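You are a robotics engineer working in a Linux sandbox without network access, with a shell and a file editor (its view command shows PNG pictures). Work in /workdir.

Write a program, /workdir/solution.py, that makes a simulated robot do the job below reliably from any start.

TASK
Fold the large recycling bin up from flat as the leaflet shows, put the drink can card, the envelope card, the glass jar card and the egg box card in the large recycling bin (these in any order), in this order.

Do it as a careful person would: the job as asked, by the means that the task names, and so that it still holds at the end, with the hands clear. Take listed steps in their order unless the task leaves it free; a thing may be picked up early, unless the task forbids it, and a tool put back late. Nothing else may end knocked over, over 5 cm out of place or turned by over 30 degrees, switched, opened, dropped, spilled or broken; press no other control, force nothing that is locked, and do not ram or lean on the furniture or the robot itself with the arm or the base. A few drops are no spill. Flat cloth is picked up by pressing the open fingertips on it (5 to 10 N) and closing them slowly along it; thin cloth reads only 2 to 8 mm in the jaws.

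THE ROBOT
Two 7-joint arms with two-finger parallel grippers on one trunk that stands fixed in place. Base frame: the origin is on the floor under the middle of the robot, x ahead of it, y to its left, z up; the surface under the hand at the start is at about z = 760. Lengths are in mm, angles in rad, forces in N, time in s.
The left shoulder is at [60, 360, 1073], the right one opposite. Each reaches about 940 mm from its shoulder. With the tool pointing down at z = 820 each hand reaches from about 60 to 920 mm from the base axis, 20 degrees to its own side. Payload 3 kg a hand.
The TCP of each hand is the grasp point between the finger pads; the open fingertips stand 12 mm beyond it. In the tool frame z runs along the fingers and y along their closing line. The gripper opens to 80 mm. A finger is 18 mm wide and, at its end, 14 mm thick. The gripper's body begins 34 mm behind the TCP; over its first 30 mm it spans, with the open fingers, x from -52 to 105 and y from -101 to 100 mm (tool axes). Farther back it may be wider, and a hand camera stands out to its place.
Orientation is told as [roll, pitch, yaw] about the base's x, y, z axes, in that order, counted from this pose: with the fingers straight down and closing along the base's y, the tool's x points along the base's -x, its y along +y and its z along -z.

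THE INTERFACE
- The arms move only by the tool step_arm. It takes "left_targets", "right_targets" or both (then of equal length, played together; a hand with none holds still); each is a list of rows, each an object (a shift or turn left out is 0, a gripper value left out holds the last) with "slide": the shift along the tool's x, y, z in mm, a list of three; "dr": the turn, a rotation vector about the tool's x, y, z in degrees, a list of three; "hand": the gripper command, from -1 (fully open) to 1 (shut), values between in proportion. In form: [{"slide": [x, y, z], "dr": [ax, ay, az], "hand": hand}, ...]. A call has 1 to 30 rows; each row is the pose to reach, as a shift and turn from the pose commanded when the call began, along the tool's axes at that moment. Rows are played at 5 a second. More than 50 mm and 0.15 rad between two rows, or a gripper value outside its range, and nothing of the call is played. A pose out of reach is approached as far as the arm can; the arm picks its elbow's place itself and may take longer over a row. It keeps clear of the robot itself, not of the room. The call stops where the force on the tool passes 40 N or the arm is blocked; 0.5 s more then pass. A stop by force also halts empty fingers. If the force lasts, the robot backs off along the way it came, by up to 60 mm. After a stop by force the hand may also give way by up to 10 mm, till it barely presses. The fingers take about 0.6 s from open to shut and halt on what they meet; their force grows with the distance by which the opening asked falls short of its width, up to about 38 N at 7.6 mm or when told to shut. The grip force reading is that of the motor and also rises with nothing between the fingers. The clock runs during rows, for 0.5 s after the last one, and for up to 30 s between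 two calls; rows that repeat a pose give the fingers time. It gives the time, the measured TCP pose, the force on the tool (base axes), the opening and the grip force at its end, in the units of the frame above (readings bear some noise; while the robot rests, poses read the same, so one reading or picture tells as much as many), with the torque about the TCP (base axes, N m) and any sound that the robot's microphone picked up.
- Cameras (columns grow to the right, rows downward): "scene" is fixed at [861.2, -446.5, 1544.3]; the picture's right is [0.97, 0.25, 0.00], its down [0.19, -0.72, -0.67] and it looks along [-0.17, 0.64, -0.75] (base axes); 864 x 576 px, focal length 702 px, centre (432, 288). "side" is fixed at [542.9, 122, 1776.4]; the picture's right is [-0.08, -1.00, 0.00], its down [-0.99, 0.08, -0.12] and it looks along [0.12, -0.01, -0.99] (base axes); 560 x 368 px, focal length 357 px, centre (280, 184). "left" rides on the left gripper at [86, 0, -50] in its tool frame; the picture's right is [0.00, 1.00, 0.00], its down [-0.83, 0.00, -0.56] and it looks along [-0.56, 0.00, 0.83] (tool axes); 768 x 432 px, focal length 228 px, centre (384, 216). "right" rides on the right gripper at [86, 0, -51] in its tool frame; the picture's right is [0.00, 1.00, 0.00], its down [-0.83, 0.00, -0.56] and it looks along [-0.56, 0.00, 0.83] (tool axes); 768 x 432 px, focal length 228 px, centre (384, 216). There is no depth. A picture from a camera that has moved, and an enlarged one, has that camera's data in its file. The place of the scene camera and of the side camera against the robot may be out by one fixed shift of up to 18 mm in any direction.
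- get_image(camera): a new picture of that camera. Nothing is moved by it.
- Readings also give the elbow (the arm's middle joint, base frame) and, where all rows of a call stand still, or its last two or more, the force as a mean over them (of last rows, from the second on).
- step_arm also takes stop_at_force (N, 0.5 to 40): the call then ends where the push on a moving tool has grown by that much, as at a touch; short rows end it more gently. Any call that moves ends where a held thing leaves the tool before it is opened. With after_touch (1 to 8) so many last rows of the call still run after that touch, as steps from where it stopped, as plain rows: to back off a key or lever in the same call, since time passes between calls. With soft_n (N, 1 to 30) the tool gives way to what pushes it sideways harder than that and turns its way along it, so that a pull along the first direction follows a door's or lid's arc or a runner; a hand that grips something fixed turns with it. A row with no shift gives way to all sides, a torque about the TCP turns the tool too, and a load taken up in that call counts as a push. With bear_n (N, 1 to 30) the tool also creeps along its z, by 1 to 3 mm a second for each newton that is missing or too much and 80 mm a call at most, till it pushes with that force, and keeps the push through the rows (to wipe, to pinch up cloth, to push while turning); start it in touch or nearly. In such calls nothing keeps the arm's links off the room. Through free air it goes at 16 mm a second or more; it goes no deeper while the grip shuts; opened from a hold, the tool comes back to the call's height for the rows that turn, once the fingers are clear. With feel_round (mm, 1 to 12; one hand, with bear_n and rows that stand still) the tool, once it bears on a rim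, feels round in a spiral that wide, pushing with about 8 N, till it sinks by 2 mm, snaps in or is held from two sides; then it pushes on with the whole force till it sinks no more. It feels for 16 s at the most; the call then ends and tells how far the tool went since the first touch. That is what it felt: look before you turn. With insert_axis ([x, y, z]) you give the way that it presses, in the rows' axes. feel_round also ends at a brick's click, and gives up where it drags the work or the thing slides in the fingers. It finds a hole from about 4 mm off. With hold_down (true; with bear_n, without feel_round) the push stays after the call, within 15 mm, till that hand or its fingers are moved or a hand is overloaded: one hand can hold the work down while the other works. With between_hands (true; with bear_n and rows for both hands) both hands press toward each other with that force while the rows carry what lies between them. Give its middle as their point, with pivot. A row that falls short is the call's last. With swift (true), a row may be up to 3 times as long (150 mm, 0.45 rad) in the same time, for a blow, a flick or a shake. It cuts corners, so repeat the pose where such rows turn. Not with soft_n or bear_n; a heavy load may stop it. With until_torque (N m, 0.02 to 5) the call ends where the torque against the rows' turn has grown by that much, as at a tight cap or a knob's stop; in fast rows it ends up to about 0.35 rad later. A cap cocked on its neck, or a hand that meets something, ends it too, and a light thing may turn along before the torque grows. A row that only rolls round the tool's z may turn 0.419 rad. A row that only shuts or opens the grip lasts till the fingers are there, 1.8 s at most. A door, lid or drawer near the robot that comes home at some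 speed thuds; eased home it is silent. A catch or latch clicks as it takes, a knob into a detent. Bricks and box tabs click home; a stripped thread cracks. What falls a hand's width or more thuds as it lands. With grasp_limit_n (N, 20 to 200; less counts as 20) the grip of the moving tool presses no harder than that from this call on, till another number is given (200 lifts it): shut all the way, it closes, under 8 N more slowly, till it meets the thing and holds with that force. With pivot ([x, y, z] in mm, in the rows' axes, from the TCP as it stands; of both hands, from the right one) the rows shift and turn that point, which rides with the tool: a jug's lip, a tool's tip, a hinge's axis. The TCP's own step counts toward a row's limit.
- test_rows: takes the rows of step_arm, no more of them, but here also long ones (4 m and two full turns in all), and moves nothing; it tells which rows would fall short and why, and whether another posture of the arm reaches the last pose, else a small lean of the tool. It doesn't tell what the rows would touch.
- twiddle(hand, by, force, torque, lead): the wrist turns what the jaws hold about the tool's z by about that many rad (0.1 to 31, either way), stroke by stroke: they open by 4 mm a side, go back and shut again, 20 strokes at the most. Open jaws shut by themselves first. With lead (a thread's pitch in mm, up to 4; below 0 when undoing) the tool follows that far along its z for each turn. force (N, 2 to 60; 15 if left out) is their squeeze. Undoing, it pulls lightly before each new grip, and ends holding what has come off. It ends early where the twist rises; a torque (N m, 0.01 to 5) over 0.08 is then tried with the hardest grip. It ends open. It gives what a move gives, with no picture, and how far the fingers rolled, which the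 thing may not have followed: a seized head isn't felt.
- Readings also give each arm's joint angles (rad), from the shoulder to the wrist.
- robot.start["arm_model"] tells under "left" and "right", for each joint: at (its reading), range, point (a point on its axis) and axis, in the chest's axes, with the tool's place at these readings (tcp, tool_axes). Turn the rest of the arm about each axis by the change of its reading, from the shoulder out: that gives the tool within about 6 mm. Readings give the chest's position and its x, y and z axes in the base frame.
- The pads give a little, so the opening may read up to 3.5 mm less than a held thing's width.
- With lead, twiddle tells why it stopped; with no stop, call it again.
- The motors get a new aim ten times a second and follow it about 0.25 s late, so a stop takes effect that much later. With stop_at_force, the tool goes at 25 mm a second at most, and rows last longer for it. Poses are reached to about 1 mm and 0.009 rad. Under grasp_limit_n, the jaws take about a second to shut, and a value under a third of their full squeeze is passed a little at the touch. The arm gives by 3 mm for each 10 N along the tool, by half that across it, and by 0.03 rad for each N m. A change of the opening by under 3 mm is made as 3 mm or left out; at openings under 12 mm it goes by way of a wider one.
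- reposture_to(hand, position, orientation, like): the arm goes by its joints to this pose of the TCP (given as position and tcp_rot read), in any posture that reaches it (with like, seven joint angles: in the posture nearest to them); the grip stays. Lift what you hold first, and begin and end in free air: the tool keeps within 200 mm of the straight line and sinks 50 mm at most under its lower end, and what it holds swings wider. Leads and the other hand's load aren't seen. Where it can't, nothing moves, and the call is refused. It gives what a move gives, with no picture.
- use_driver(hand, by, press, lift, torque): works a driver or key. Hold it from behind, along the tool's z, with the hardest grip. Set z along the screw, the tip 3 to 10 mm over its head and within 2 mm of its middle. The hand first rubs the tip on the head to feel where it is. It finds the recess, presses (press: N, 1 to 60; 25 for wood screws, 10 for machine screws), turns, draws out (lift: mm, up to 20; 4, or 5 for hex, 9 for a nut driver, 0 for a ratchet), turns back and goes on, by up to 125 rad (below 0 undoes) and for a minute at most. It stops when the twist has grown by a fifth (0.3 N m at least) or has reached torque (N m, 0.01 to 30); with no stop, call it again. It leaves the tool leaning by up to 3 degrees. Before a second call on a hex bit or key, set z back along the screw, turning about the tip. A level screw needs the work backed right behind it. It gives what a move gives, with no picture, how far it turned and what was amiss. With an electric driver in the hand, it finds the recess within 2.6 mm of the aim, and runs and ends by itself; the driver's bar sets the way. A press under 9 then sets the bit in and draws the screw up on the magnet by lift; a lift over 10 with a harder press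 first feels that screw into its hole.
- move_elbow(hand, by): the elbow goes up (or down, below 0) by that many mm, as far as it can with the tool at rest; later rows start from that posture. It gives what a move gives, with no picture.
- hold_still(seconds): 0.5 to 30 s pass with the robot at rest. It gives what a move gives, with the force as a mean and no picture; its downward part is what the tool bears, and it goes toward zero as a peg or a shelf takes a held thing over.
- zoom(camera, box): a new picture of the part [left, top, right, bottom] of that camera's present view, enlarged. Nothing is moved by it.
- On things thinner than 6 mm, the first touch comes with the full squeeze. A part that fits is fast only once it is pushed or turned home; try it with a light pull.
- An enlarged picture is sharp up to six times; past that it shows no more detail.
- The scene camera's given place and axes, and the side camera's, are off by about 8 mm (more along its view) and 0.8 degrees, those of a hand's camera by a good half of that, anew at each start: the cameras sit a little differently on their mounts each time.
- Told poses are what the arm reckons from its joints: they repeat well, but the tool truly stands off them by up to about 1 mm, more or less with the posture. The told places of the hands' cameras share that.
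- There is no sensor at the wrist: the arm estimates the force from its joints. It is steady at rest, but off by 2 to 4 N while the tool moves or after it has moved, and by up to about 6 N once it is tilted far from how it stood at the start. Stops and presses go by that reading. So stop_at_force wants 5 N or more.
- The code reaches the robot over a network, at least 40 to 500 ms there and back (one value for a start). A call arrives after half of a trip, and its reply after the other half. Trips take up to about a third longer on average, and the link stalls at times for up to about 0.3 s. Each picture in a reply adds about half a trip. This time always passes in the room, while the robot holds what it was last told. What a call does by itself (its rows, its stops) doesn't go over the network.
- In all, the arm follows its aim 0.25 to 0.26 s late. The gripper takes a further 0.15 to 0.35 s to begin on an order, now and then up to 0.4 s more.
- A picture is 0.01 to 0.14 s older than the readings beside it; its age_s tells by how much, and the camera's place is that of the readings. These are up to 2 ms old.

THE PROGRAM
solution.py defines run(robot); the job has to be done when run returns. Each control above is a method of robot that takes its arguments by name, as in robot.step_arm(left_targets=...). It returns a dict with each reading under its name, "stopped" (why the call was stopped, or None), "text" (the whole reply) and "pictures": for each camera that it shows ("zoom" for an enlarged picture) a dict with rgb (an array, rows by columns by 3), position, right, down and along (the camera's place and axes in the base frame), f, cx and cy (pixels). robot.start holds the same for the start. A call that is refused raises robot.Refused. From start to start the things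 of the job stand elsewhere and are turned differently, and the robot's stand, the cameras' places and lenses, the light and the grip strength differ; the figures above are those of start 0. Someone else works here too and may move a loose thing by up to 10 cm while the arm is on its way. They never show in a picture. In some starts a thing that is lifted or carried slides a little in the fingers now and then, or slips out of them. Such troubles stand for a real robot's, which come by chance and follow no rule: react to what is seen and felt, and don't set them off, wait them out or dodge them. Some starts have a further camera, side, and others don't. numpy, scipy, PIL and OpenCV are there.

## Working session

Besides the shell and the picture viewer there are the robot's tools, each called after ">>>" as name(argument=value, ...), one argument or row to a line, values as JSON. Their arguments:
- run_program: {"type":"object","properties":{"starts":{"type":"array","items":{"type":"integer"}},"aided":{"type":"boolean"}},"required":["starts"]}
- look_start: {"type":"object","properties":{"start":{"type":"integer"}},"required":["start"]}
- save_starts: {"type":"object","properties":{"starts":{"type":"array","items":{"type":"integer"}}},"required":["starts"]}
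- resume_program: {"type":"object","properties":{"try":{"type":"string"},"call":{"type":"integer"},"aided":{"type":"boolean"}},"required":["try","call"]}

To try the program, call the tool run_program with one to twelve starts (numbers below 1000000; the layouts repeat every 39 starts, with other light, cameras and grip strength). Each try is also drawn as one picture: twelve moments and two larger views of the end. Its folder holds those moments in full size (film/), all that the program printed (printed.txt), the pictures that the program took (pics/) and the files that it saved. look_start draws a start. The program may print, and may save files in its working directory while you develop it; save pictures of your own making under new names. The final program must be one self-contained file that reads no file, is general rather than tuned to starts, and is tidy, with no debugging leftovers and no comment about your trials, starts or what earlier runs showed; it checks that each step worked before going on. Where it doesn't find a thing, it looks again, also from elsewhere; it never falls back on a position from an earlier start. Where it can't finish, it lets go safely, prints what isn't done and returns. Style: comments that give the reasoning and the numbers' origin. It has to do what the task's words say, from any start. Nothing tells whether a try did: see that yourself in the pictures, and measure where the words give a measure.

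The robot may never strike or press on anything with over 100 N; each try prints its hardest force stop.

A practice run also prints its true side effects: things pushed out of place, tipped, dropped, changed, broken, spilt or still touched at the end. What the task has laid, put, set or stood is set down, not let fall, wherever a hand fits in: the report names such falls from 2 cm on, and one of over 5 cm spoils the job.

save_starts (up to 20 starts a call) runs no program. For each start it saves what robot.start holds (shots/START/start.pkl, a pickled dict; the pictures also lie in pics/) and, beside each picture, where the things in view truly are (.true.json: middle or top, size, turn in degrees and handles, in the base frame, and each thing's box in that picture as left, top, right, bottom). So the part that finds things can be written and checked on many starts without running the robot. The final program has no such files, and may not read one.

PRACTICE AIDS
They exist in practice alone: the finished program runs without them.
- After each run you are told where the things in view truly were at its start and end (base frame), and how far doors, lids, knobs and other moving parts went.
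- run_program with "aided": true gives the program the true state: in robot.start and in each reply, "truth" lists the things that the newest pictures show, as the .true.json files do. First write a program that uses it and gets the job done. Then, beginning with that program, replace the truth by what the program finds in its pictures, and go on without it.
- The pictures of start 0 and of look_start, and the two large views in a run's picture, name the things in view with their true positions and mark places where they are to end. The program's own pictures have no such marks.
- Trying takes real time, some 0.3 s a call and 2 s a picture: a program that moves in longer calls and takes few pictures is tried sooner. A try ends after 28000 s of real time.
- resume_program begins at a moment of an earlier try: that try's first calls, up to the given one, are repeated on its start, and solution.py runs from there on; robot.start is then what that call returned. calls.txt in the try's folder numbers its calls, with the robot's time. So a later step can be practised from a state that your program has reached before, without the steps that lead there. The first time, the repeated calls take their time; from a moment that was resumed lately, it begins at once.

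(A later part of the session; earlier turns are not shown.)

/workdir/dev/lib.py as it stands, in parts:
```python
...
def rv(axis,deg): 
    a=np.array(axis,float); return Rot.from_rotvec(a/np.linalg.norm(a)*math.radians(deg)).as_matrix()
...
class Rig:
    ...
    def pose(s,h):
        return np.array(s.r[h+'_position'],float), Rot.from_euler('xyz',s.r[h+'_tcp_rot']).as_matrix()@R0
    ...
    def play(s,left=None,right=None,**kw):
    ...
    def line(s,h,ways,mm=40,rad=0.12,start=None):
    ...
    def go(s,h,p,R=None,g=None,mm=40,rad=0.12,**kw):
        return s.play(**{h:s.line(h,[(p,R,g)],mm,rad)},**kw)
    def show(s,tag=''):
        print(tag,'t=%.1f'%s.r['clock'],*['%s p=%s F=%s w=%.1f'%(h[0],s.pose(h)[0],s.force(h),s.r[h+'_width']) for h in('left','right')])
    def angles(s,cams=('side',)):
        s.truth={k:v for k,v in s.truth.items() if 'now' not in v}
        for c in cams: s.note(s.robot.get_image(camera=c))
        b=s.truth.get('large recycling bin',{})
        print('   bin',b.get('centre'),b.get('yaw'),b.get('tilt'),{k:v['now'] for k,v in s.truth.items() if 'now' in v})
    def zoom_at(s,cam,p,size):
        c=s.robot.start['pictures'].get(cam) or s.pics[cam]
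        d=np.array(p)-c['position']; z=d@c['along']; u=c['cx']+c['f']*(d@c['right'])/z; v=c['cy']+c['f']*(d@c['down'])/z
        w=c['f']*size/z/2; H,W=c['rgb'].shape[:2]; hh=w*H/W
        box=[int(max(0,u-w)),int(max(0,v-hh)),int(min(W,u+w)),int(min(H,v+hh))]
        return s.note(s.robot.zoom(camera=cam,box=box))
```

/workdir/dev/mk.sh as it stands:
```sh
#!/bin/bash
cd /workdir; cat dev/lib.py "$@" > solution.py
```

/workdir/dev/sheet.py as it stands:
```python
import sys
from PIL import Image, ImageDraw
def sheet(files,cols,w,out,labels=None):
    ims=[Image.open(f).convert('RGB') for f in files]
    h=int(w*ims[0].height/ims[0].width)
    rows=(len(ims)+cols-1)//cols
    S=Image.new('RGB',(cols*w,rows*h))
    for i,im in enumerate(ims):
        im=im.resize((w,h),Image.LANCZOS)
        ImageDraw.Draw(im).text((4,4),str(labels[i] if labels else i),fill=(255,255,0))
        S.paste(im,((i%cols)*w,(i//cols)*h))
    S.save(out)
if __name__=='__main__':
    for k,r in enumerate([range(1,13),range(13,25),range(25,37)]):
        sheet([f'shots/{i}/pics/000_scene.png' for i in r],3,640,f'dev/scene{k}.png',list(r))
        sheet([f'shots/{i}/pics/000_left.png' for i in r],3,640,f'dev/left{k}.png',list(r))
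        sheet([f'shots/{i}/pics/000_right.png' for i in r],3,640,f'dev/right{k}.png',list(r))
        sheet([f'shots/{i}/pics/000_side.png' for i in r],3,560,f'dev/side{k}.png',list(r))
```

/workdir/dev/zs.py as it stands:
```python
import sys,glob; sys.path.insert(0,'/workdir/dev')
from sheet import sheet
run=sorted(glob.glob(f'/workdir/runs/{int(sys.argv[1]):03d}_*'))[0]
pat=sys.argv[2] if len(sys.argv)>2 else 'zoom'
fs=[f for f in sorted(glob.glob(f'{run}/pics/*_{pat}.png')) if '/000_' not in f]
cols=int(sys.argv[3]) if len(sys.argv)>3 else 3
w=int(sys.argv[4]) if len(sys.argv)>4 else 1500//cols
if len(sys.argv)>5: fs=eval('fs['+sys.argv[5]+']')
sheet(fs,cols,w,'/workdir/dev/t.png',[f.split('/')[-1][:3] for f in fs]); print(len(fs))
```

View /workdir/dev/t.png

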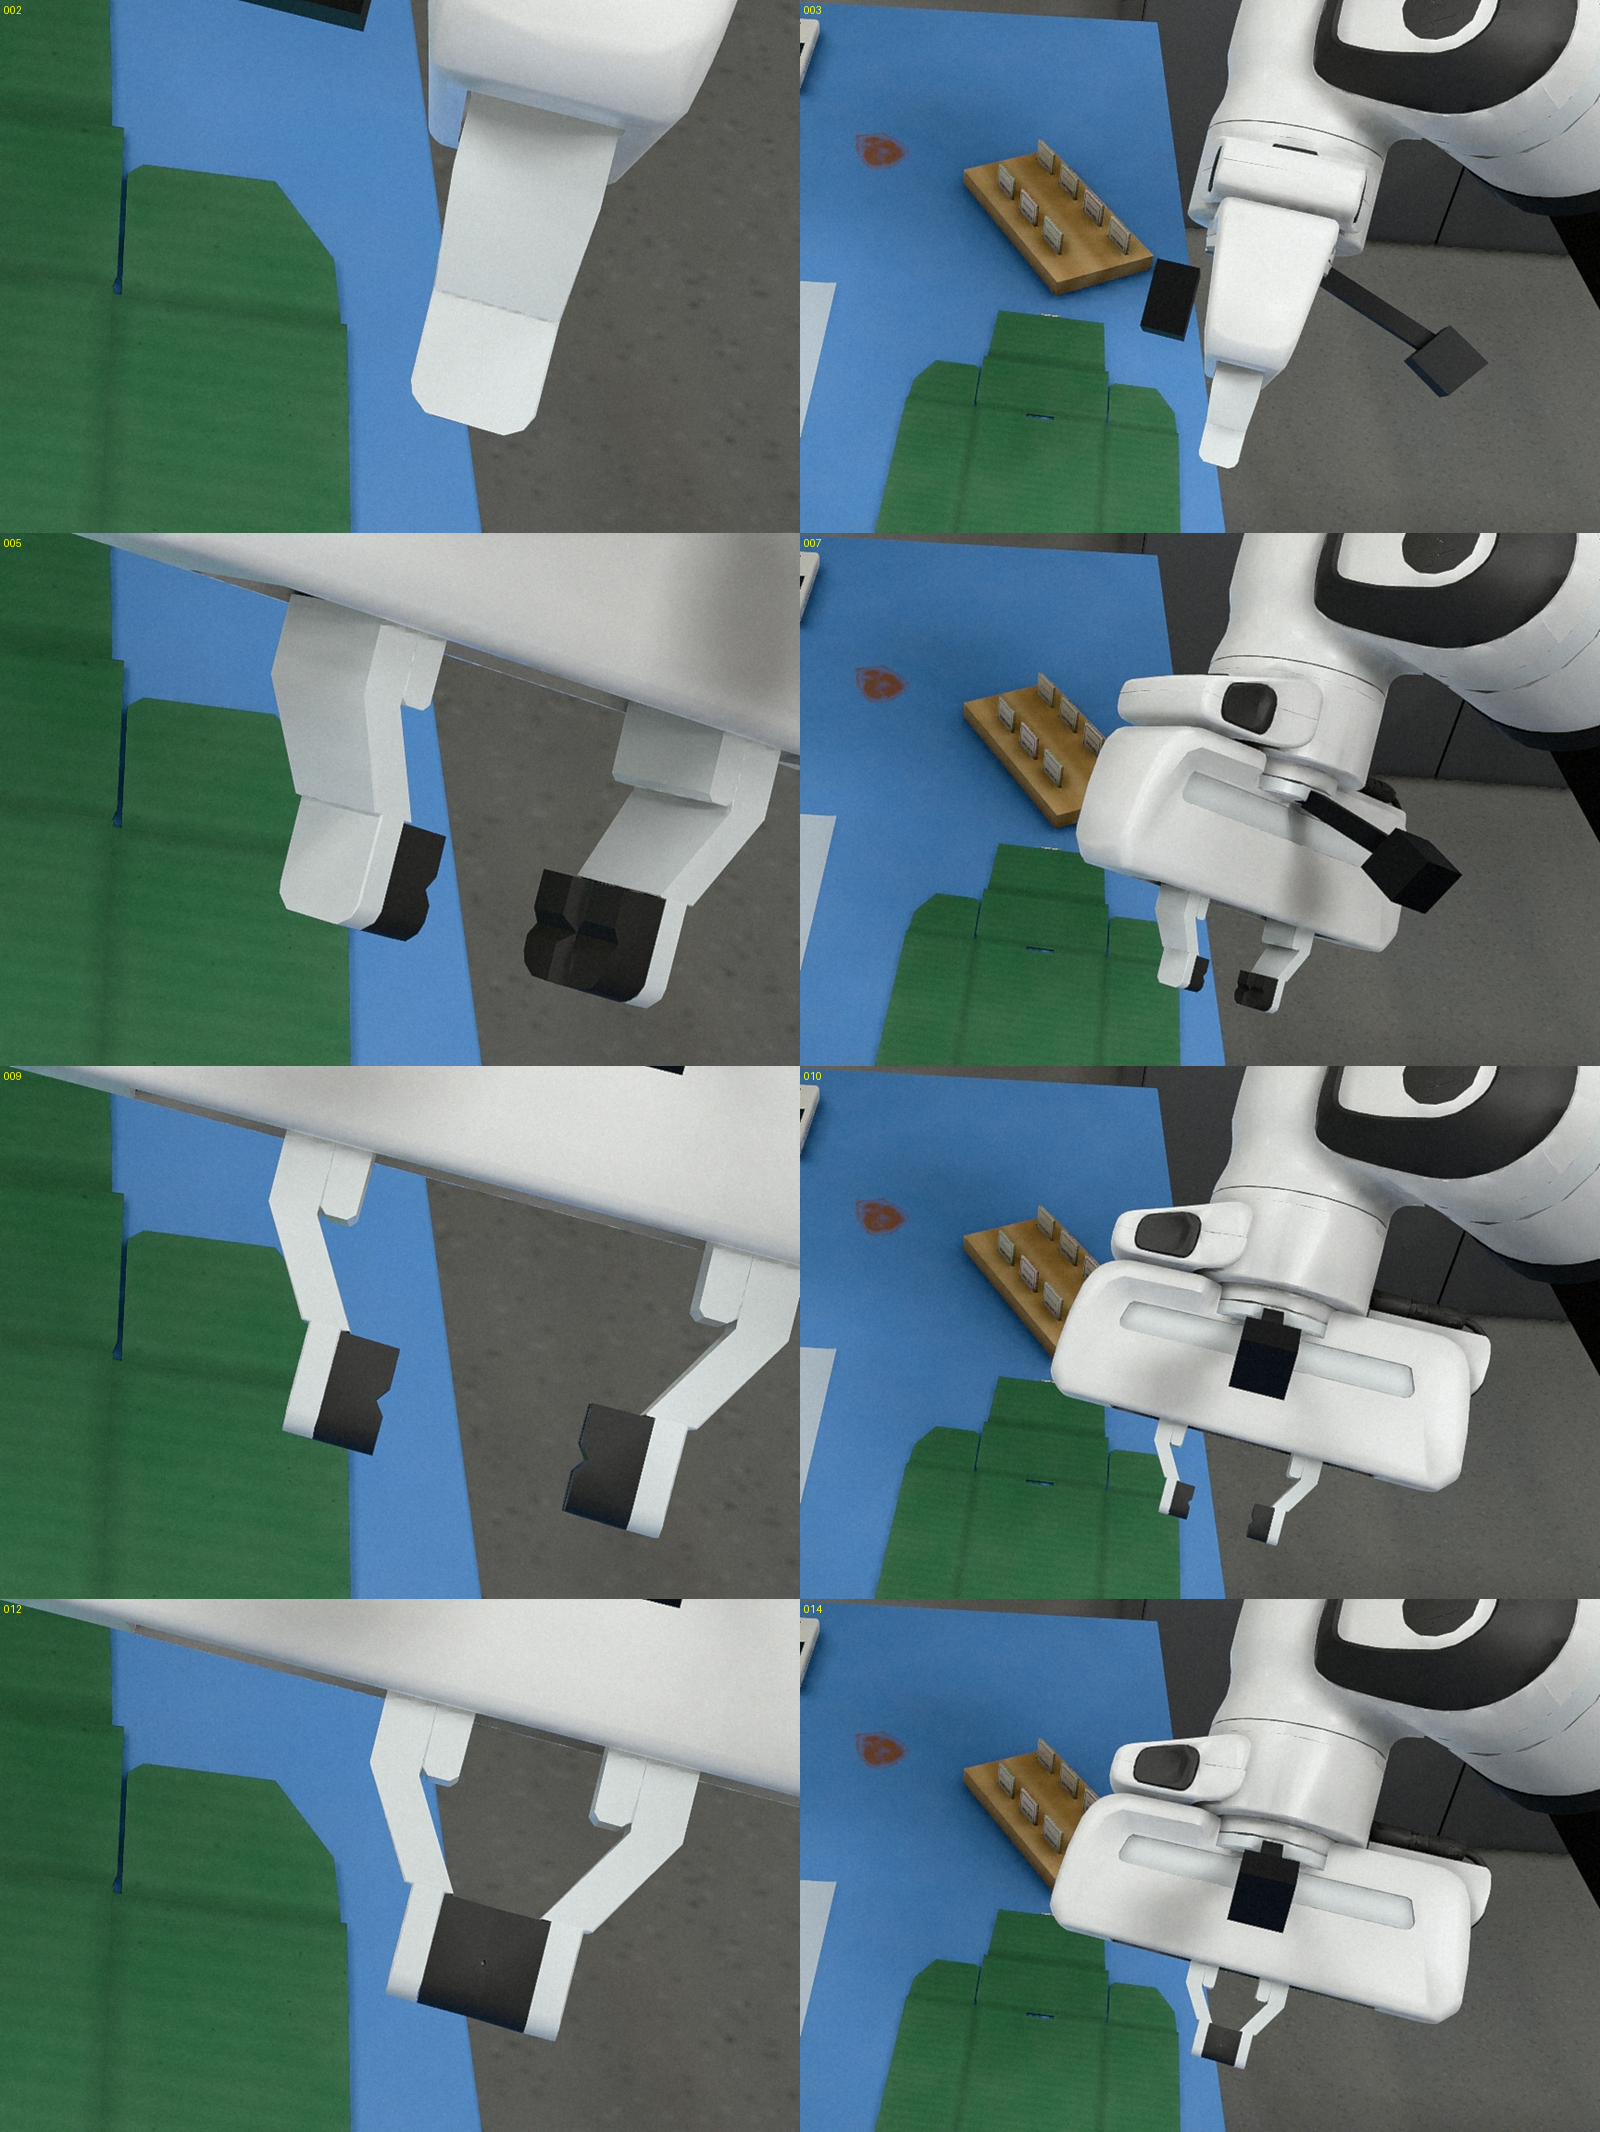

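```bash
cd /workdir; cat >> dev/lib.py <<'E'
def frame(y,z):
    y=np.array(y,float); z=np.array(z,float); return np.column_stack([np.cross(y,z),y,z])
class Bin:
    def __init__(s,c,yaw):
        s.c=np.array([c[0],c[1],760.]); s.R=rv(Z,yaw); s.u=s.R[:,0]; s.v=s.R[:,1]
    def at(s,u,v,z=0): return s.c+s.R@np.array([u,v,z],float)
    def loc(s,p): return s.R.T@(p-s.c)
E
cat > dev/e2.py <<'E'
def run(robot):
    g=Rig(robot); B=Bin((719,66),86)
    h='left'
    n=B.v  # outward of near wall
    # tool y = outward
    R=frame(n,-Z); ax=np.cross(n,Z)  # turning about ax raises outer finger
    Rt=rv(ax,-1.8)@R
    g.go(h,B.at(0,70,60),Rt,80); g.show('above')
    g.go(h,B.at(0,70,20),Rt,80)
    g.go(h,B.at(0,70,8),Rt,80,mm=1,stop_at_force=6); g.show('touch')
    g.zoom_at('scene',B.at(0,70,20),200)
    p,Q=g.pose(h)
    g.play(left=[(p,Rt,80)]*3,bear_n=8); g.show('bear')
    p,Q=g.pose(h)
    g.play(left=[(p,Q,74)]*5); g.show('closed'); print(g.r['left_gripper_force'])
    g.zoom_at('scene',B.at(0,70,20),200)
    g.angles(['scene'])
    w=74
    for a,w2 in ((5,74),(10,71),(20,68),(30,62)):
        p,Q=g.pose(h)
        piv=p+Q@np.array([0,-w/2-14,12])
        D=rv(ax,5 if a<=10 else 10)
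        ways=[]
        for k in range(1,6):
            Dk=rv(ax,(5 if a<=10 else 10)*k/5)
            ways.append((piv+Dk@Q@np.array([0,(w+(w2-w)*k/5)/2+14,-12]),Dk@Q,w2))
        g.play(left=ways); w=w2
        g.show('tilt %d'%a); print(g.r['left_gripper_force'])
        g.zoom_at('scene',B.at(0,70,20),200)
        g.angles([])
    p,Q=g.pose(h); g.go(h,p,Q,80); g.go(h,p+Z*100,R)
    g.angles(['scene'])
E
sed -i "s/        s.truth={k:v for k,v in s.truth.items() if 'now' not in v}/        if cams: s.truth={k:v for k,v in s.truth.items() if 'now' not in v}/" dev/lib.py
dev/mk.sh dev/e2.py
```

```text
(no output)
```

>>> run_program(
  starts=[12],
  aided=true,
)

```text
start 12: the program ran to its end; ended at 26 s after 19 calls; force stops 0; side effects: none; picture: runs/005_start12/film.png
truly, at the start (base frame, mm): large recycling bin middle [719.0, 66.0, 761.0], turned 86.0 degrees; drink can card middle [648.0, -216.0, 786.0], turned -61.0 degrees; large recycling bin top [715.0, 66.0, 762.0], turned 86.0 degrees; envelope card middle [694.0, -296.0, 786.0], turned -61.0 degrees; glass jar card middle [708.0, -209.0, 786.0], turned -61.0 degrees; egg box card middle [754.0, -289.0, 786.0], turned -61.0 degrees; sweet wrapper card middle [716.0, -336.0, 786.0], turned -61.0 degrees; large recycling bin right back ear middle [648.0, 166.0, 761.0], turned to -0.0 degrees (shut 90.0, open 0.0); tea bag card middle [671.0, -256.0, 786.0], turned -61.0 degrees; large recycling bin right outer wall middle [726.0, 170.0, 761.0], turned to 0.0 degrees (shut 90.0, open 0.0); large recycling bin back wall middle [640.0, 71.0, 761.0], turned to -0.0 degrees (shut 90.0, open 0.0); large recycling bin right wall top middle [728.0, 201.0, 761.0], turned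 to -0.0 degrees (shut 90.0, open 0.0); large recycling bin right inner wall middle [730.0, 231.0, 761.0], turned to -0.0 degrees (shut 90.0, open 0.0); glue tube card middle [731.0, -249.0, 786.0], turned -61.0 degrees; card holder middle [707.0, -262.0, 769.0], turned -61.0 degrees; large recycling bin right front ear middle [803.0, 156.0, 761.0], turned to -0.0 degrees (shut 90.0, open 0.0)
truly, at the end (base frame, mm): large recycling bin middle [730.0, 64.0, 761.0], turned 87.0 degrees; drink can card middle [648.0, -216.0, 786.0], turned -61.0 degrees; large recycling bin top [726.0, 64.0, 762.0], turned 87.0 degrees; envelope card middle [694.0, -296.0, 786.0], turned -61.0 degrees; glass jar card middle [708.0, -209.0, 786.0], turned -61.0 degrees; egg box card middle [754.0, -289.0, 786.0], turned -61.0 degrees; large recycling bin back wall middle [650.0, 68.0, 761.0], turned to 0.4 degrees (shut 90.0, open 0.0); large recycling bin right back ear middle [657.0, 163.0, 761.0], turned to 0.5 degrees (shut 90.0, open 0.0); large recycling bin left back ear middle [646.0, -27.0, 761.0], turned to 0.0 degrees (shut 90.0, open 0.0); large recycling bin right outer wall middle [735.0, 168.0, 761.0], turned to 0.3 degrees (shut 90.0, open 0.0); large recycling bin left outer wall middle [724.0, -41.0, 761.0], turned to 0.3 degrees (shut 90.0, open 0.0); large recycling bin front wall middle [809.0, 59.0, 761.0], turned to 0.1 degrees (shut 90.0, open 0.0); large recycling bin right wall top middle [737.0, 199.0, 761.0], turned to -0.0 degrees (shut 90.0, open 0.0); large recycling bin left wall top middle [722.0, -71.0, 761.0], turned to -0.0 degrees (shut 90.0, open 0.0); large recycling bin right front ear middle [813.0, 155.0, 761.0], turned to 0.2 degrees (shut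 90.0, open 0.0); large recycling bin left front ear middle [802.0, -36.0, 761.0], turned to 0.2 degrees (shut 90.0, open 0.0)
truly, parts that move: large recycling bin right back ear turns from 90 (shut) to 0 (open) degrees: -0 at the start, -0 to 0.5 on the way, 0.5 at the end; large recycling bin right outer wall turns from 90 (shut) to 0 (open) degrees: 0 at the start, 0 to 0.3 on the way, 0.3 at the end; large recycling bin back wall turns from 90 (shut) to 0 (open) degrees: -0 at the start, -0 to 0.4 on the way, 0.4 at the end; large recycling bin right wall top turns from 90 (shut) to 0 (open) degrees: -0 at the start, -0 to -0 on the way, -0 at the end; large recycling bin right inner wall turns from 90 (shut) to 0 (open) degrees: -0 at the start, -0 to -0 on the way, -0 at the end; large recycling bin right front ear turns from 90 (shut) to 0 (open) degrees: -0 at the start, -0 to 0.2 on the way, 0.2 at the end; large recycling bin left back ear turns from 90 (shut) to 0 (open) degrees: 0 at the start, 0 to 0 on the way, 0 at the end; large recycling bin left outer wall turns from 90 (shut) to 0 (open) degrees: 0 at the start, 0 to 0.3 on the way, 0.3 at the end
hanged by as much as was asked; the commanded pose now lies on the row's line, as far along as the tool got
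touch t=7.2 l p=[649.4  70.9 773.9] F=[ 1.1 -1.8  0.1] w=80.1 r p=[ 581.1 -381.5 1079. ] F=[-0.3  0.6  1.4] w=80.1
bear t=8.9 l p=[649.4  70.9 774.1] F=[-0.6 -0.9  8.4] w=80.1 r p=[ 580.8 -381.5 1079.1] F=[-0.3  0.4  1.3] w=80.1
closed t=11.0 l p=[648.9  70.4 773.9] F=[-2.  -0.7  8.2] w=74.3 r p=[ 580.8 -381.5 1079.1] F=[0.1 0.6 1.4] w=80.1
1.4
   bin [720.0, 65.0, 761.0] 86.0 0 {'back wall': 0.0, 'right back ear': 0.0, 'left back ear': 0.0, 'right outer wall': 0.0, 'left outer wall': 0.0, 'front wall': -0.0, 'right wall top': -0.0, 'left wall top': -0.0, 'right front ear': 0.0, 'left front ear': 0.0}
tilt 5 t=13.6 l p=[650.9  69.9 776.5] F=[-0.8 -2.2  1.9] w=74.0 r p=[ 580.9 -381.6 1079.1] F=[0.  0.5 1.2] w=80.1
0.0
   bin [721.0, 65.0, 761.0] 86.0 0 {'back wall': 0.2, 'right back ear': 0.0, 'left back ear': 0.0, 'right outer wall': 0.0, 'left outer wall': 0.0, 'front wall': 0.0, 'right wall top': -0.0, 'left wall top': -0.0, 'right front ear': 0.0, 'left front ear': 0.0}
tilt 10 t=15.6 l p=[653.7  69.8 780.7] F=[-0.4 -1.2  2.8] w=70.9 r p=[ 580.9 -381.7 1079. ] F=[-0.9  0.6  1.5] w=80.1
0.0
   bin [721.0, 65.0, 761.0] 86.0 0 {'back wall': 0.2, 'right back ear': 0.0, 'left back ear': 0.0, 'right outer wall': 0.0, 'left outer wall': 0.0, 'front wall': 0.0, 'right wall top': 0.0, 'left wall top': 0.0, 'right front ear': 0.0, 'left front ear': 0.0}
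tilt 20 t=17.9 l p=[658.7  69.4 788.1] F=[-1.5 -0.7  3. ] w=67.5 r p=[ 580.9 -381.5 1079.1] F=[-0.9  1.2  1.9] w=80.1
0.1
   bin [720.0, 65.0, 761.0] 86.0 0 {'back wall': 0.2, 'right back ear': 0.0, 'left back ear': 0.0, 'right outer wall': 0.0, 'left outer wall': 0.0, 'front wall': 0.0, 'right wall top': 0.0, 'left wall top': 0.0, 'right front ear': 0.0, 'left front ear': 0.0}
tilt 30 t=20.0 l p=[666.7  68.7 793.8] F=[-1.4 -0.3  3.4] w=61.4 r p=[ 581.  -381.6 1079. ] F=[-0.9  1.5  1.5] w=80.1
0.0
   bin [721.0, 65.0, 761.0] 87.0 0 {'back wall': 0.2, 'right back ear': 0.0, 'left back ear': 0.0, 'right outer wall': 0.0, 'left outer wall': 0.0, 'front wall': 0.0, 'right wall top': 0.0, 'left wall top': 0.0, 'right front ear': 0.0, 'left front ear': 0.0}
   bin [730.0, 64.0, 761.0] 87.0 0 {'back wall': 0.4, 'right back ear': 0.5, 'left back ear': 0.0, 'right outer wall': 0.3, 'left outer wall': 0.3, 'front wall': 0.1, 'right wall top': -0.0, 'left wall top': -0.0, 'right front ear': 0.2, 'left front ear': 0.2}
```

```bash
cd /workdir; cat runs/005*/printed.txt; python3 dev/zs.py 5 zoom 3
```

```text
above t=3.3 l p=[648.8  71.3 819.8] F=[ 0.1 -0.8  0.1] w=80.1 r p=[ 580.9 -381.4 1079.2] F=[-0.4  1.7  1.4] w=80.1
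STOPPED stopped in row 11 (left hand): the force on the tool changed by as much as was asked; the commanded pose now lies on the row's line, as far along as the tool got
touch t=7.2 l p=[649.4  70.9 773.9] F=[ 1.1 -1.8  0.1] w=80.1 r p=[ 581.1 -381.5 1079. ] F=[-0.3  0.6  1.4] w=80.1
bear t=8.9 l p=[649.4  70.9 774.1] F=[-0.6 -0.9  8.4] w=80.1 r p=[ 580.8 -381.5 1079.1] F=[-0.3  0.4  1.3] w=80.1
closed t=11.0 l p=[648.9  70.4 773.9] F=[-2.  -0.7  8.2] w=74.3 r p=[ 580.8 -381.5 1079.1] F=[0.1 0.6 1.4] w=80.1
1.4
   bin [720.0, 65.0, 761.0] 86.0 0 {'back wall': 0.0, 'right back ear': 0.0, 'left back ear': 0.0, 'right outer wall': 0.0, 'left outer wall': 0.0, 'front wall': -0.0, 'right wall top': -0.0, 'left wall top': -0.0, 'right front ear': 0.0, 'left front ear': 0.0}
tilt 5 t=13.6 l p=[650.9  69.9 776.5] F=[-0.8 -2.2  1.9] w=74.0 r p=[ 580.9 -381.6 1079.1] F=[0.  0.5 1.2] w=80.1
0.0
   bin [721.0, 65.0, 761.0] 86.0 0 {'back wall': 0.2, 'right back ear': 0.0, 'left back ear': 0.0, 'right outer wall': 0.0, 'left outer wall': 0.0, 'front wall': 0.0, 'right wall top': -0.0, 'left wall top': -0.0, 'right front ear': 0.0, 'left front ear': 0.0}
tilt 10 t=15.6 l p=[653.7  69.8 780.7] F=[-0.4 -1.2  2.8] w=70.9 r p=[ 580.9 -381.7 1079. ] F=[-0.9  0.6  1.5] w=80.1
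0.0
   bin [721.0, 65.0, 761.0] 86.0 0 {'back wall': 0.2, 'right back ear': 0.0, 'left back ear': 0.0, 'right outer wall': 0.0, 'left outer wall': 0.0, 'front wall': 0.0, 'right wall top': 0.0, 'left wall top': 0.0, 'right front ear': 0.0, 'left front ear': 0.0}
tilt 20 t=17.9 l p=[658.7  69.4 788.1] F=[-1.5 -0.7  3. ] w=67.5 r p=[ 580.9 -381.5 1079.1] F=[-0.9  1.2  1.9] w=80.1
0.1
   bin [720.0, 65.0, 761.0] 86.0 0 {'back wall': 0.2, 'right back ear': 0.0, 'left back ear': 0.0, 'right outer wall': 0.0, 'left outer wall': 0.0, 'front wall': 0.0, 'right wall top': 0.0, 'left wall top': 0.0, 'right front ear': 0.0, 'left front ear': 0.0}
tilt 30 t=20.0 l p=[666.7  68.7 793.8] F=[-1.4 -0.3  3.4] w=61.4 r p=[ 581.  -381.6 1079. ] F=[-0.9  1.5  1.5] w=80.1
0.0
   bin [721.0, 65.0, 761.0] 87.0 0 {'back wall': 0.2, 'right back ear': 0.0, 'left back ear': 0.0, 'right outer wall': 0.0, 'left outer wall': 0.0, 'front wall': 0.0, 'right wall top': 0.0, 'left wall top': 0.0, 'right front ear': 0.0, 'left front ear': 0.0}
   bin [730.0, 64.0, 761.0] 87.0 0 {'back wall': 0.4, 'right back ear': 0.5, 'left back ear': 0.0, 'right outer wall': 0.3, 'left outer wall': 0.3, 'front wall': 0.1, 'right wall top': -0.0, 'left wall top': -0.0, 'right front ear': 0.2, 'left front ear': 0.2}
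6
```

View /workdir/dev/t.png

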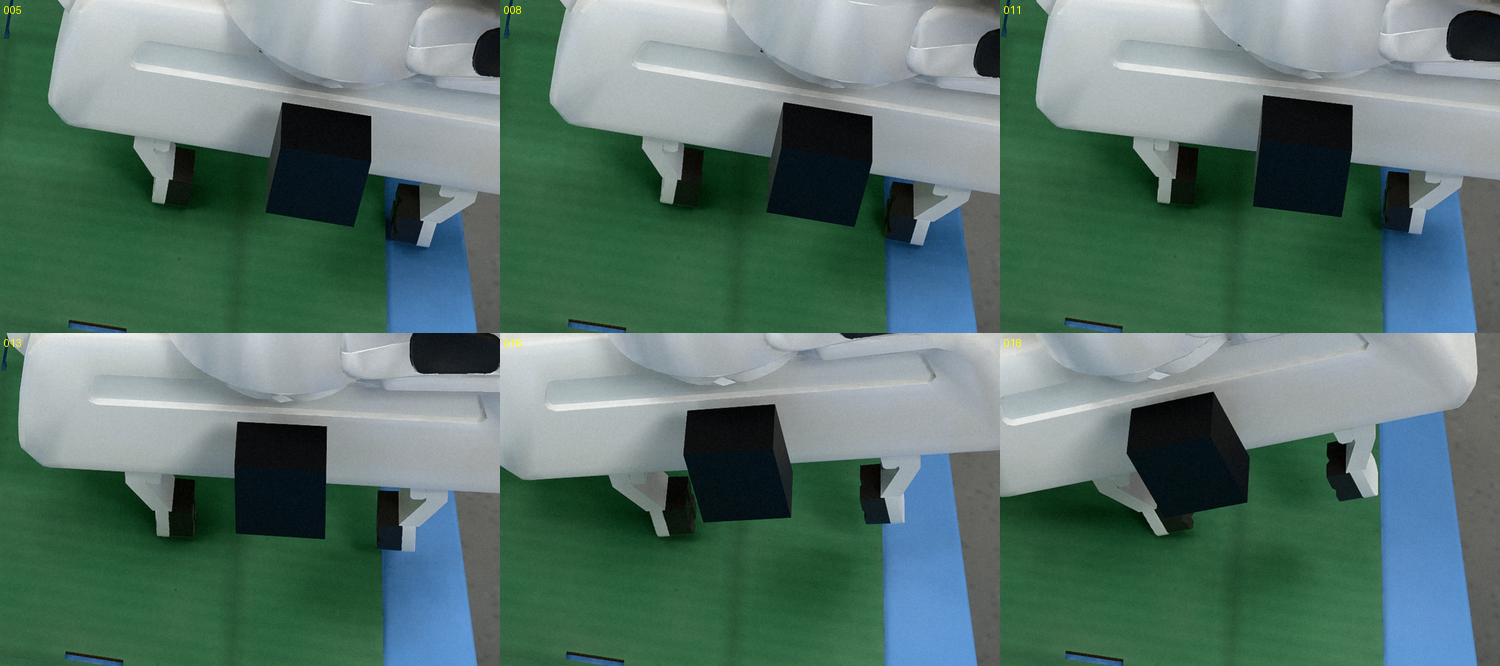

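```bash
cd /workdir; cat > dev/e3.py <<'E'
def run(robot):
    g=Rig(robot); B=Bin((719,66),86)
    n=B.v
    RL=frame(B.v,-Z); print(RL[:,0],B.u)
    RR=frame(B.u,-Z); print(RR[:,0])
    g.play(left=g.line('left',[(B.at(150,0,60),RL,60),(B.at(150,0,20),RL,60)]),right=g.line('right',[(B.at(-40,122,60),RR,0),(B.at(-40,122,18),RR,0)])); g.show('above')
    p,Q=g.pose('left')
    g.play(left=[(p,RL)]*5,bear_n=20,hold_down=True); g.show('held')
    g.go('right',B.at(-40,122,8),RR,mm=1,stop_at_force=5); g.show('touch')
    p,Q=g.pose('right'); z0=p[2]; print(B.loc(p))
    g.go('right',p+Z*0.5,RR); g.show('off')
    p,Q=g.pose('right')
    g.go('right',p-n*10,RR,mm=0.5,stop_at_force=6); g.show('edge')
    p,Q=g.pose('right'); print(B.loc(p))
    g.play(right=[(p-n*0.8,RR)]*2); g.show('pre')
    p,Q=g.pose('right'); print(B.loc(p))
    g.angles(['scene'])
    L=57
    a0=0
    for a1 in (5,10,20,30,45):
        ways=[(p+n*(L*math.cos(math.radians(a))-L-0.01*a)+Z*L*math.sin(math.radians(a)),RR) for a in np.linspace(a0,a1,6)[1:]]
        g.play(right=ways); a0=a1
        g.show('arc %d'%a1); print(B.loc(g.pose('right')[0]))
        g.zoom_at('scene',B.at(-40,70,20),200)
        g.angles([])
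    p,Q=g.pose('right'); g.go('right',p+n*60,RR); g.go('right',p+n*60+Z*100,RR)
    g.angles(['scene'])
E
dev/mk.sh dev/e3.py
```

```text
(no output)
```

>>> run_program(
  starts=[12],
  aided=true,
)

```text
start 12: the program ran to its end; ended at 28 s after 20 calls; force stops 0; side effects: big bin right inner is still touched; picture: runs/006_start12/film.png
truly, at the start (base frame, mm): large recycling bin middle [719.0, 66.0, 761.0], turned 86.0 degrees; drink can card middle [648.0, -216.0, 786.0], turned -61.0 degrees; large recycling bin top [715.0, 66.0, 762.0], turned 86.0 degrees; envelope card middle [694.0, -296.0, 786.0], turned -61.0 degrees; glass jar card middle [708.0, -209.0, 786.0], turned -61.0 degrees; egg box card middle [754.0, -289.0, 786.0], turned -61.0 degrees; sweet wrapper card middle [716.0, -336.0, 786.0], turned -61.0 degrees; large recycling bin right back ear middle [648.0, 166.0, 761.0], turned to -0.0 degrees (shut 90.0, open 0.0); tea bag card middle [671.0, -256.0, 786.0], turned -61.0 degrees; large recycling bin right outer wall middle [726.0, 170.0, 761.0], turned to 0.0 degrees (shut 90.0, open 0.0); large recycling bin back wall middle [640.0, 71.0, 761.0], turned to -0.0 degrees (shut 90.0, open 0.0); large recycling bin right wall top middle [728.0, 201.0, 761.0], turned to -0.0 degrees (shut 90.0, open 0.0); large recycling bin right inner wall middle [730.0, 231.0, 761.0], turned to -0.0 degrees (shut 90.0, open 0.0); glue tube card middle [731.0, -249.0, 786.0], turned -61.0 degrees; card holder middle [707.0, -262.0, 769.0], turned -61.0 degrees; large recycling bin right front ear middle [803.0, 156.0, 761.0], turned to -0.0 degrees (shut 90.0, open 0.0)
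truly, at the end (base frame, mm): large recycling bin middle [723.0, 66.0, 761.0], turned 87.0 degrees; drink can card middle [648.0, -216.0, 786.0], turned -61.0 degrees; large recycling bin top [719.0, 66.0, 762.0], turned 87.0 degrees; envelope card middle [694.0, -296.0, 786.0], turned -61.0 degrees; glass jar card middle [708.0, -209.0, 786.0], turned -61.0 degrees; egg box card middle [754.0, -289.0, 786.0], turned -61.0 degrees; large recycling bin right wall top middle [731.0, 201.0, 761.0], turned to -1.1 degrees (shut 90.0, open 0.0); large recycling bin right inner wall middle [732.0, 231.0, 761.0], turned to 1.2 degrees (shut 90.0, open 0.0); large recycling bin right outer wall middle [729.0, 170.0, 761.0], turned to -0.0 degrees (shut 90.0, open 0.0); large recycling bin right front ear middle [806.0, 157.0, 761.0], turned to 0.0 degrees (shut 90.0, open 0.0); large recycling bin right back ear middle [651.0, 165.0, 762.0], turned to -0.0 degrees (shut 90.0, open 0.0); large recycling bin back wall middle [644.0, 70.0, 762.0], turned to 1.1 degrees (shut 90.0, open 0.0); large recycling bin left back ear middle [640.0, -26.0, 762.0], turned to 0.0 degrees (shut 90.0, open 0.0); large recycling bin front wall middle [803.0, 61.0, 761.0], turned to 0.0 degrees (shut 90.0, open 0.0); large recycling bin left outer wall middle [718.0, -39.0, 761.0], turned to -0.1 degrees (shut 90.0, open 0.0); banana peel card middle [945.0, 175.0, 762.0], turned -59.0 degrees
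truly, parts that move: large recycling bin right back ear turns from 90 (shut) to 0 (open) degrees: -0 at the start, -0 to -0 on the way, -0 at the end; large recycling bin right outer wall turns from 90 (shut) to 0 (open) degrees: 0 at the start, -0.1 to 0 on the way, -0 at the end; large recycling bin back wall turns from 90 (shut) to 0 (open) degrees: -0 at the start, -0 to 1.3 on the way, 1.1 at the end; large recycling bin right wall top turns from 90 (shut) to 0 (open) degrees: -0 at the start, -1.1 to 0.2 on the way, -1.1 at the end; large recycling bin right inner wall turns from 90 (shut) to 0 (open) degrees: -0 at the start, -0 to 1.5 on the way, 1.2 at the end; large recycling bin right front ear turns from 90 (shut) to 0 (open) degrees: -0 at the start, -0 to -0 on the way, 0 at the end; large recycling bin left back ear turns from 90 (shut) to 0 (open) degrees: 0 at the start, 0 to 0 on the way, 0 at the end; large recycling bin left outer wall turns from 90 (shut) to 0 (open) degrees: 0 at the start, -0.1 to 0 on the way, -0.1 at the end
]
   bin [723.0, 66.0, 761.0] 87.0 0 {'right wall top': -0.7, 'right inner wall': 0.9, 'right outer wall': -0.1, 'back wall': 0.2, 'left back ear': 0.0, 'right front ear': -0.0, 'right back ear': -0.0, 'left outer wall': 0.0, 'left wall top': -0.0, 'front wall': 0.0}
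arc 5 t=17.3 l p=[731.7 215.7 774.5] F=[-3.6  0.  20.5] w=60.0 r p=[605.2  34.2 778. ] F=[-3.4  0.4  0.3] w=0.0
[-39.7 111.3  18. ]
   bin [724.0, 66.0, 765.0] 87.0 1 {'right wall top': 0.2, 'right inner wall': 1.5, 'right outer wall': -0.1, 'back wall': 1.3, 'left back ear': 0.0, 'right front ear': -0.0, 'right back ear': -0.0, 'left outer wall': 0.0, 'left wall top': -0.0, 'front wall': 0.0}
arc 10 t=19.4 l p=[731.7 215.7 774.5] F=[-3.6  0.  20.6] w=60.0 r p=[606.1  33.9 782.3] F=[ 0.3  1.8 -1.5] w=0.0
[-39.9 110.4  22.3]
   bin [724.0, 66.0, 761.0] 87.0 0 {'right wall top': -1.1, 'right inner wall': 1.2, 'right outer wall': 0.0, 'back wall': 1.2, 'left back ear': 0.0, 'right front ear': 0.0, 'right back ear': -0.0, 'left outer wall': -0.1, 'left wall top': -0.0, 'front wall': 0.0}
arc 20 t=21.5 l p=[731.8 215.7 774.5] F=[-3.4  0.  20.4] w=60.0 r p=[607.1  33.7 792.8] F=[-0.7  1.6 -0.5] w=0.0
[-40.  109.4  32.8]
   bin [723.0, 66.0, 761.0] 87.0 0 {'right wall top': -1.1, 'right inner wall': 1.2, 'right outer wall': 0.0, 'back wall': 1.2, 'left back ear': 0.0, 'right front ear': 0.0, 'right back ear': -0.0, 'left outer wall': -0.1, 'left wall top': -0.0, 'front wall': 0.0}
arc 30 t=23.3 l p=[731.8 215.7 774.5] F=[-3.4  0.  20.7] w=60.0 r p=[608.4  33.8 793.7] F=[ 0.1  1.7 -0.2] w=0.0
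[-39.8 108.1  33.7]
   bin [723.0, 66.0, 761.0] 87.0 0 {'right wall top': -1.1, 'right inner wall': 1.2, 'right outer wall': 0.0, 'back wall': 1.1, 'left back ear': 0.0, 'right front ear': 0.0, 'right back ear': -0.0, 'left outer wall': -0.1, 'left wall top': -0.0, 'front wall': 0.0}
arc 45 t=24.6 l p=[731.8 215.7 774.5] F=[-3.4  0.  20.6] w=60.0 r p=[608.4  33.8 793.8] F=[ 0.   1.6 -0.2] w=0.0
[-39.8 108.1  33.8]
   bin [723.0, 66.0, 761.0] 87.0 0 {'right wall top': -1.1, 'right inner wall': 1.2, 'right outer wall': 0.0, 'back wall': 1.1, 'left back ear': 0.0, 'right front ear': 0.0, 'right back ear': -0.0, 'left outer wall': -0.1, 'left wall top': -0.0, 'front wall': 0.0}
   bin [723.0, 66.0, 761.0] 87.0 0 {'right wall top': -1.1, 'right inner wall': 1.2, 'right outer wall': -0.0, 'right front ear': 0.0, 'right back ear': -0.0, 'back wall': 1.1, 'left back ear': 0.0, 'front wall': 0.0, 'left outer wall': -0.1}
```

```bash
cd /workdir; cat runs/006*/printed.txt; python3 dev/zs.py 6 zoom 3
```

```text
[-0.1 -1.   0. ] [0.1 1.  0. ]
[-1.   0.1  0. ]
above t=3.7 l p=[728.9 215.4 779.6] F=[ 0.4 -0.4 -1.1] w=60.0 r p=[594.6  35.3 778. ] F=[ 0.  -0.1  1.7] w=0.0
held t=5.4 l p=[730.3 215.3 774.6] F=[-7.  -0.6 20.1] w=60.0 r p=[594.5  34.8 778.1] F=[-0.4 -0.4  1.3] w=0.0
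STOPPED stopped in row 10 (right hand): the force on the tool changed by as much as was asked; the commanded pose now lies on the row's line, as far along as the tool got
touch t=8.2 l p=[730.4 215.3 774.6] F=[-6.6 -0.5 19.8] w=60.0 r p=[594.3  34.7 772.3] F=[-0.8  2.3  0.8] w=0.0
[-39.9 122.2  12.3]
off t=9.2 l p=[730.4 215.3 774.6] F=[-6.6 -0.5 19.8] w=60.0 r p=[594.4  34.7 772.5] F=[-0.8  2.2  0.8] w=0.0
edge t=14.1 l p=[731.3 215.6 774.5] F=[-2.8 -0.1 18.4] w=60.0 r p=[604.1  34.2 772.8] F=[-3.6 -1.1 -0.3] w=0.0
[-39.7 112.4  12.8]
pre t=15.2 l p=[731.4 215.6 774.5] F=[-2.7 -0.1 18.5] w=60.0 r p=[604.1  34.2 772.9] F=[-3.2 -0.5 -0.4] w=0.0
[-39.7 112.4  12.9]
   bin [723.0, 66.0, 761.0] 87.0 0 {'right wall top': -0.7, 'right inner wall': 0.9, 'right outer wall': -0.1, 'back wall': 0.2, 'left back ear': 0.0, 'right front ear': -0.0, 'right back ear': -0.0, 'left outer wall': 0.0, 'left wall top': -0.0, 'front wall': 0.0}
arc 5 t=17.3 l p=[731.7 215.7 774.5] F=[-3.6  0.  20.5] w=60.0 r p=[605.2  34.2 778. ] F=[-3.4  0.4  0.3] w=0.0
[-39.7 111.3  18. ]
   bin [724.0, 66.0, 765.0] 87.0 1 {'right wall top': 0.2, 'right inner wall': 1.5, 'right outer wall': -0.1, 'back wall': 1.3, 'left back ear': 0.0, 'right front ear': -0.0, 'right back ear': -0.0, 'left outer wall': 0.0, 'left wall top': -0.0, 'front wall': 0.0}
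arc 10 t=19.4 l p=[731.7 215.7 774.5] F=[-3.6  0.  20.6] w=60.0 r p=[606.1  33.9 782.3] F=[ 0.3  1.8 -1.5] w=0.0
[-39.9 110.4  22.3]
   bin [724.0, 66.0, 761.0] 87.0 0 {'right wall top': -1.1, 'right inner wall': 1.2, 'right outer wall': 0.0, 'back wall': 1.2, 'left back ear': 0.0, 'right front ear': 0.0, 'right back ear': -0.0, 'left outer wall': -0.1, 'left wall top': -0.0, 'front wall': 0.0}
arc 20 t=21.5 l p=[731.8 215.7 774.5] F=[-3.4  0.  20.4] w=60.0 r p=[607.1  33.7 792.8] F=[-0.7  1.6 -0.5] w=0.0
[-40.  109.4  32.8]
   bin [723.0, 66.0, 761.0] 87.0 0 {'right wall top': -1.1, 'right inner wall': 1.2, 'right outer wall': 0.0, 'back wall': 1.2, 'left back ear': 0.0, 'right front ear': 0.0, 'right back ear': -0.0, 'left outer wall': -0.1, 'left wall top': -0.0, 'front wall': 0.0}
arc 30 t=23.3 l p=[731.8 215.7 774.5] F=[-3.4  0.  20.7] w=60.0 r p=[608.4  33.8 793.7] F=[ 0.1  1.7 -0.2] w=0.0
[-39.8 108.1  33.7]
   bin [723.0, 66.0, 761.0] 87.0 0 {'right wall top': -1.1, 'right inner wall': 1.2, 'right outer wall': 0.0, 'back wall': 1.1, 'left back ear': 0.0, 'right front ear': 0.0, 'right back ear': -0.0, 'left outer wall': -0.1, 'left wall top': -0.0, 'front wall': 0.0}
arc 45 t=24.6 l p=[731.8 215.7 774.5] F=[-3.4  0.  20.6] w=60.0 r p=[608.4  33.8 793.8] F=[ 0.   1.6 -0.2] w=0.0
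[-39.8 108.1  33.8]
   bin [723.0, 66.0, 761.0] 87.0 0 {'right wall top': -1.1, 'right inner wall': 1.2, 'right outer wall': 0.0, 'back wall': 1.1, 'left back ear': 0.0, 'right front ear': 0.0, 'right back ear': -0.0, 'left outer wall': -0.1, 'left wall top': -0.0, 'front wall': 0.0}
   bin [723.0, 66.0, 761.0] 87.0 0 {'right wall top': -1.1, 'right inner wall': 1.2, 'right outer wall': -0.0, 'right front ear': 0.0, 'right back ear': -0.0, 'back wall': 1.1, 'left back ear': 0.0, 'front wall': 0.0, 'left outer wall': -0.1}
5
```

View /workdir/runs/006_start12/film.png

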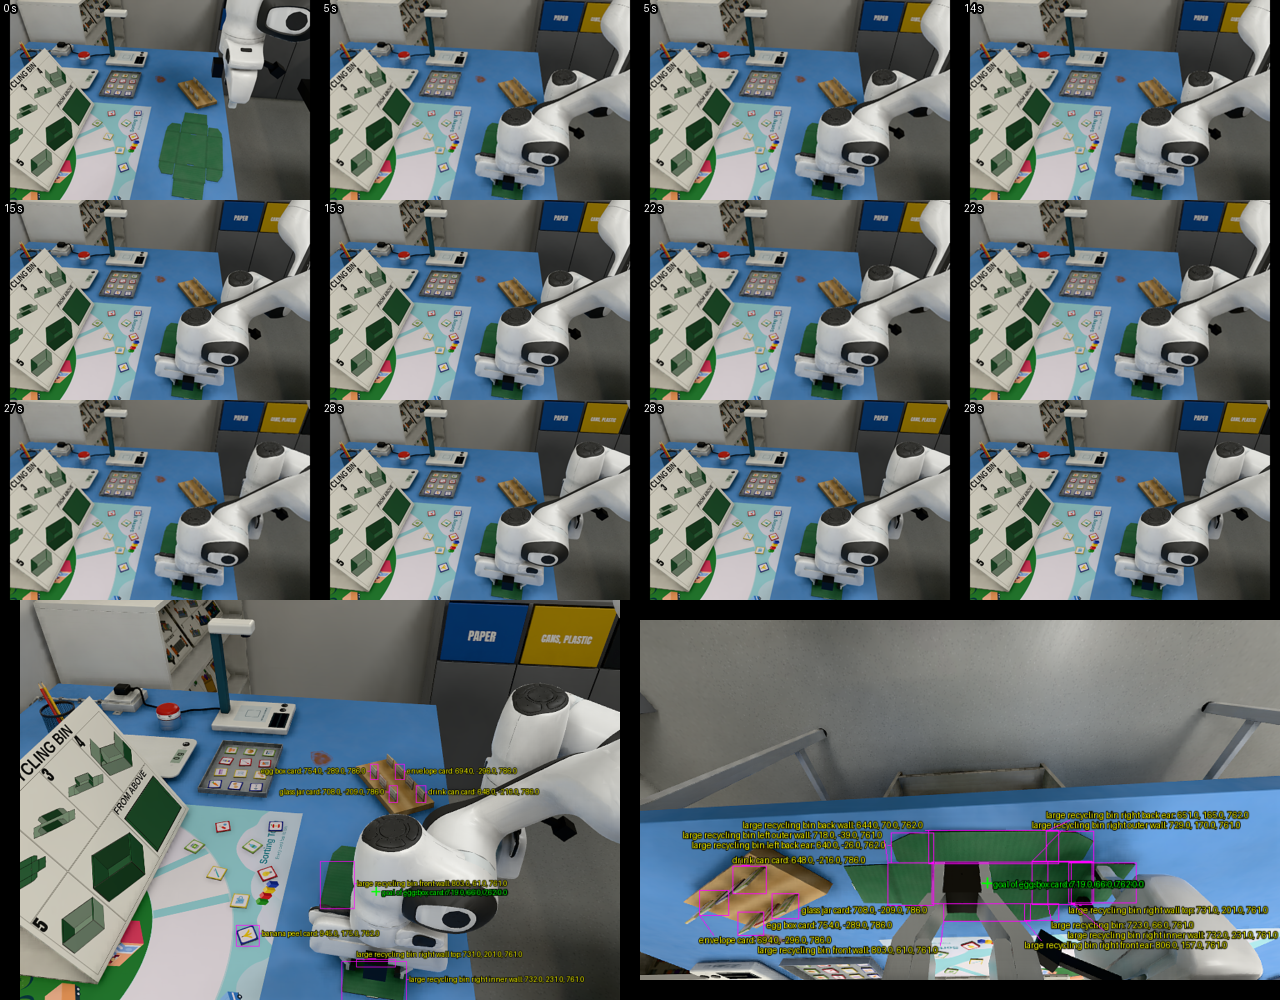

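```bash
cd /workdir; cat > dev/e2.py <<'E'
def run(robot):
    g=Rig(robot); B=Bin((719,66),86)
    h='left'
    n=B.v  # outward of near wall
    R=frame(n,-Z); ax=np.cross(n,Z)  # turning about ax raises outer finger
    g.go(h,B.at(0,70,60),R,80); g.show('above')
    g.go(h,B.at(0,70,17),R,80)
    p,Q=g.pose(h)
    g.play(left=[(p,R,80)]*5,bear_n=10); g.show('bear'); print(g.r['left_torque'],g.r['left_tcp_rot'])
    p,Q=g.pose(h)
    g.play(left=[(p,Q,73)]*5); g.show('closed'); print(g.r['left_gripper_force'],g.r['left_torque'])
    g.zoom_at('scene',B.at(0,70,20),200)
    g.angles([])
    w=73
    for da,w2 in ((2,73),(3,70),(5,67),(10,63),(10,56)):
        p,Q=g.pose(h)
        piv=p+Q@np.array([0,-w/2-14,12])
        ways=[]
        for k in range(1,6):
            Dk=rv(ax,da*k/5)
            ways.append((piv+Dk@Q@np.array([0,(w+(w2-w)*k/5)/2+14,-12]),Dk@Q,w2))
        g.play(left=ways,bear_n=10); w=w2
        g.show('tilt %d'%da); print(g.r['left_gripper_force'],g.r['left_torque'],g.r['left_tcp_rot'])
        g.zoom_at('scene',B.at(0,70,20),200)
        g.angles([])
    p,Q=g.pose(h); g.go(h,p+Z*3+n*10,Q,80); g.go(h,p+Z*100+n*20,R)
    g.angles(['scene'])
E
dev/mk.sh dev/e2.py
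```

```text
(no output)
```

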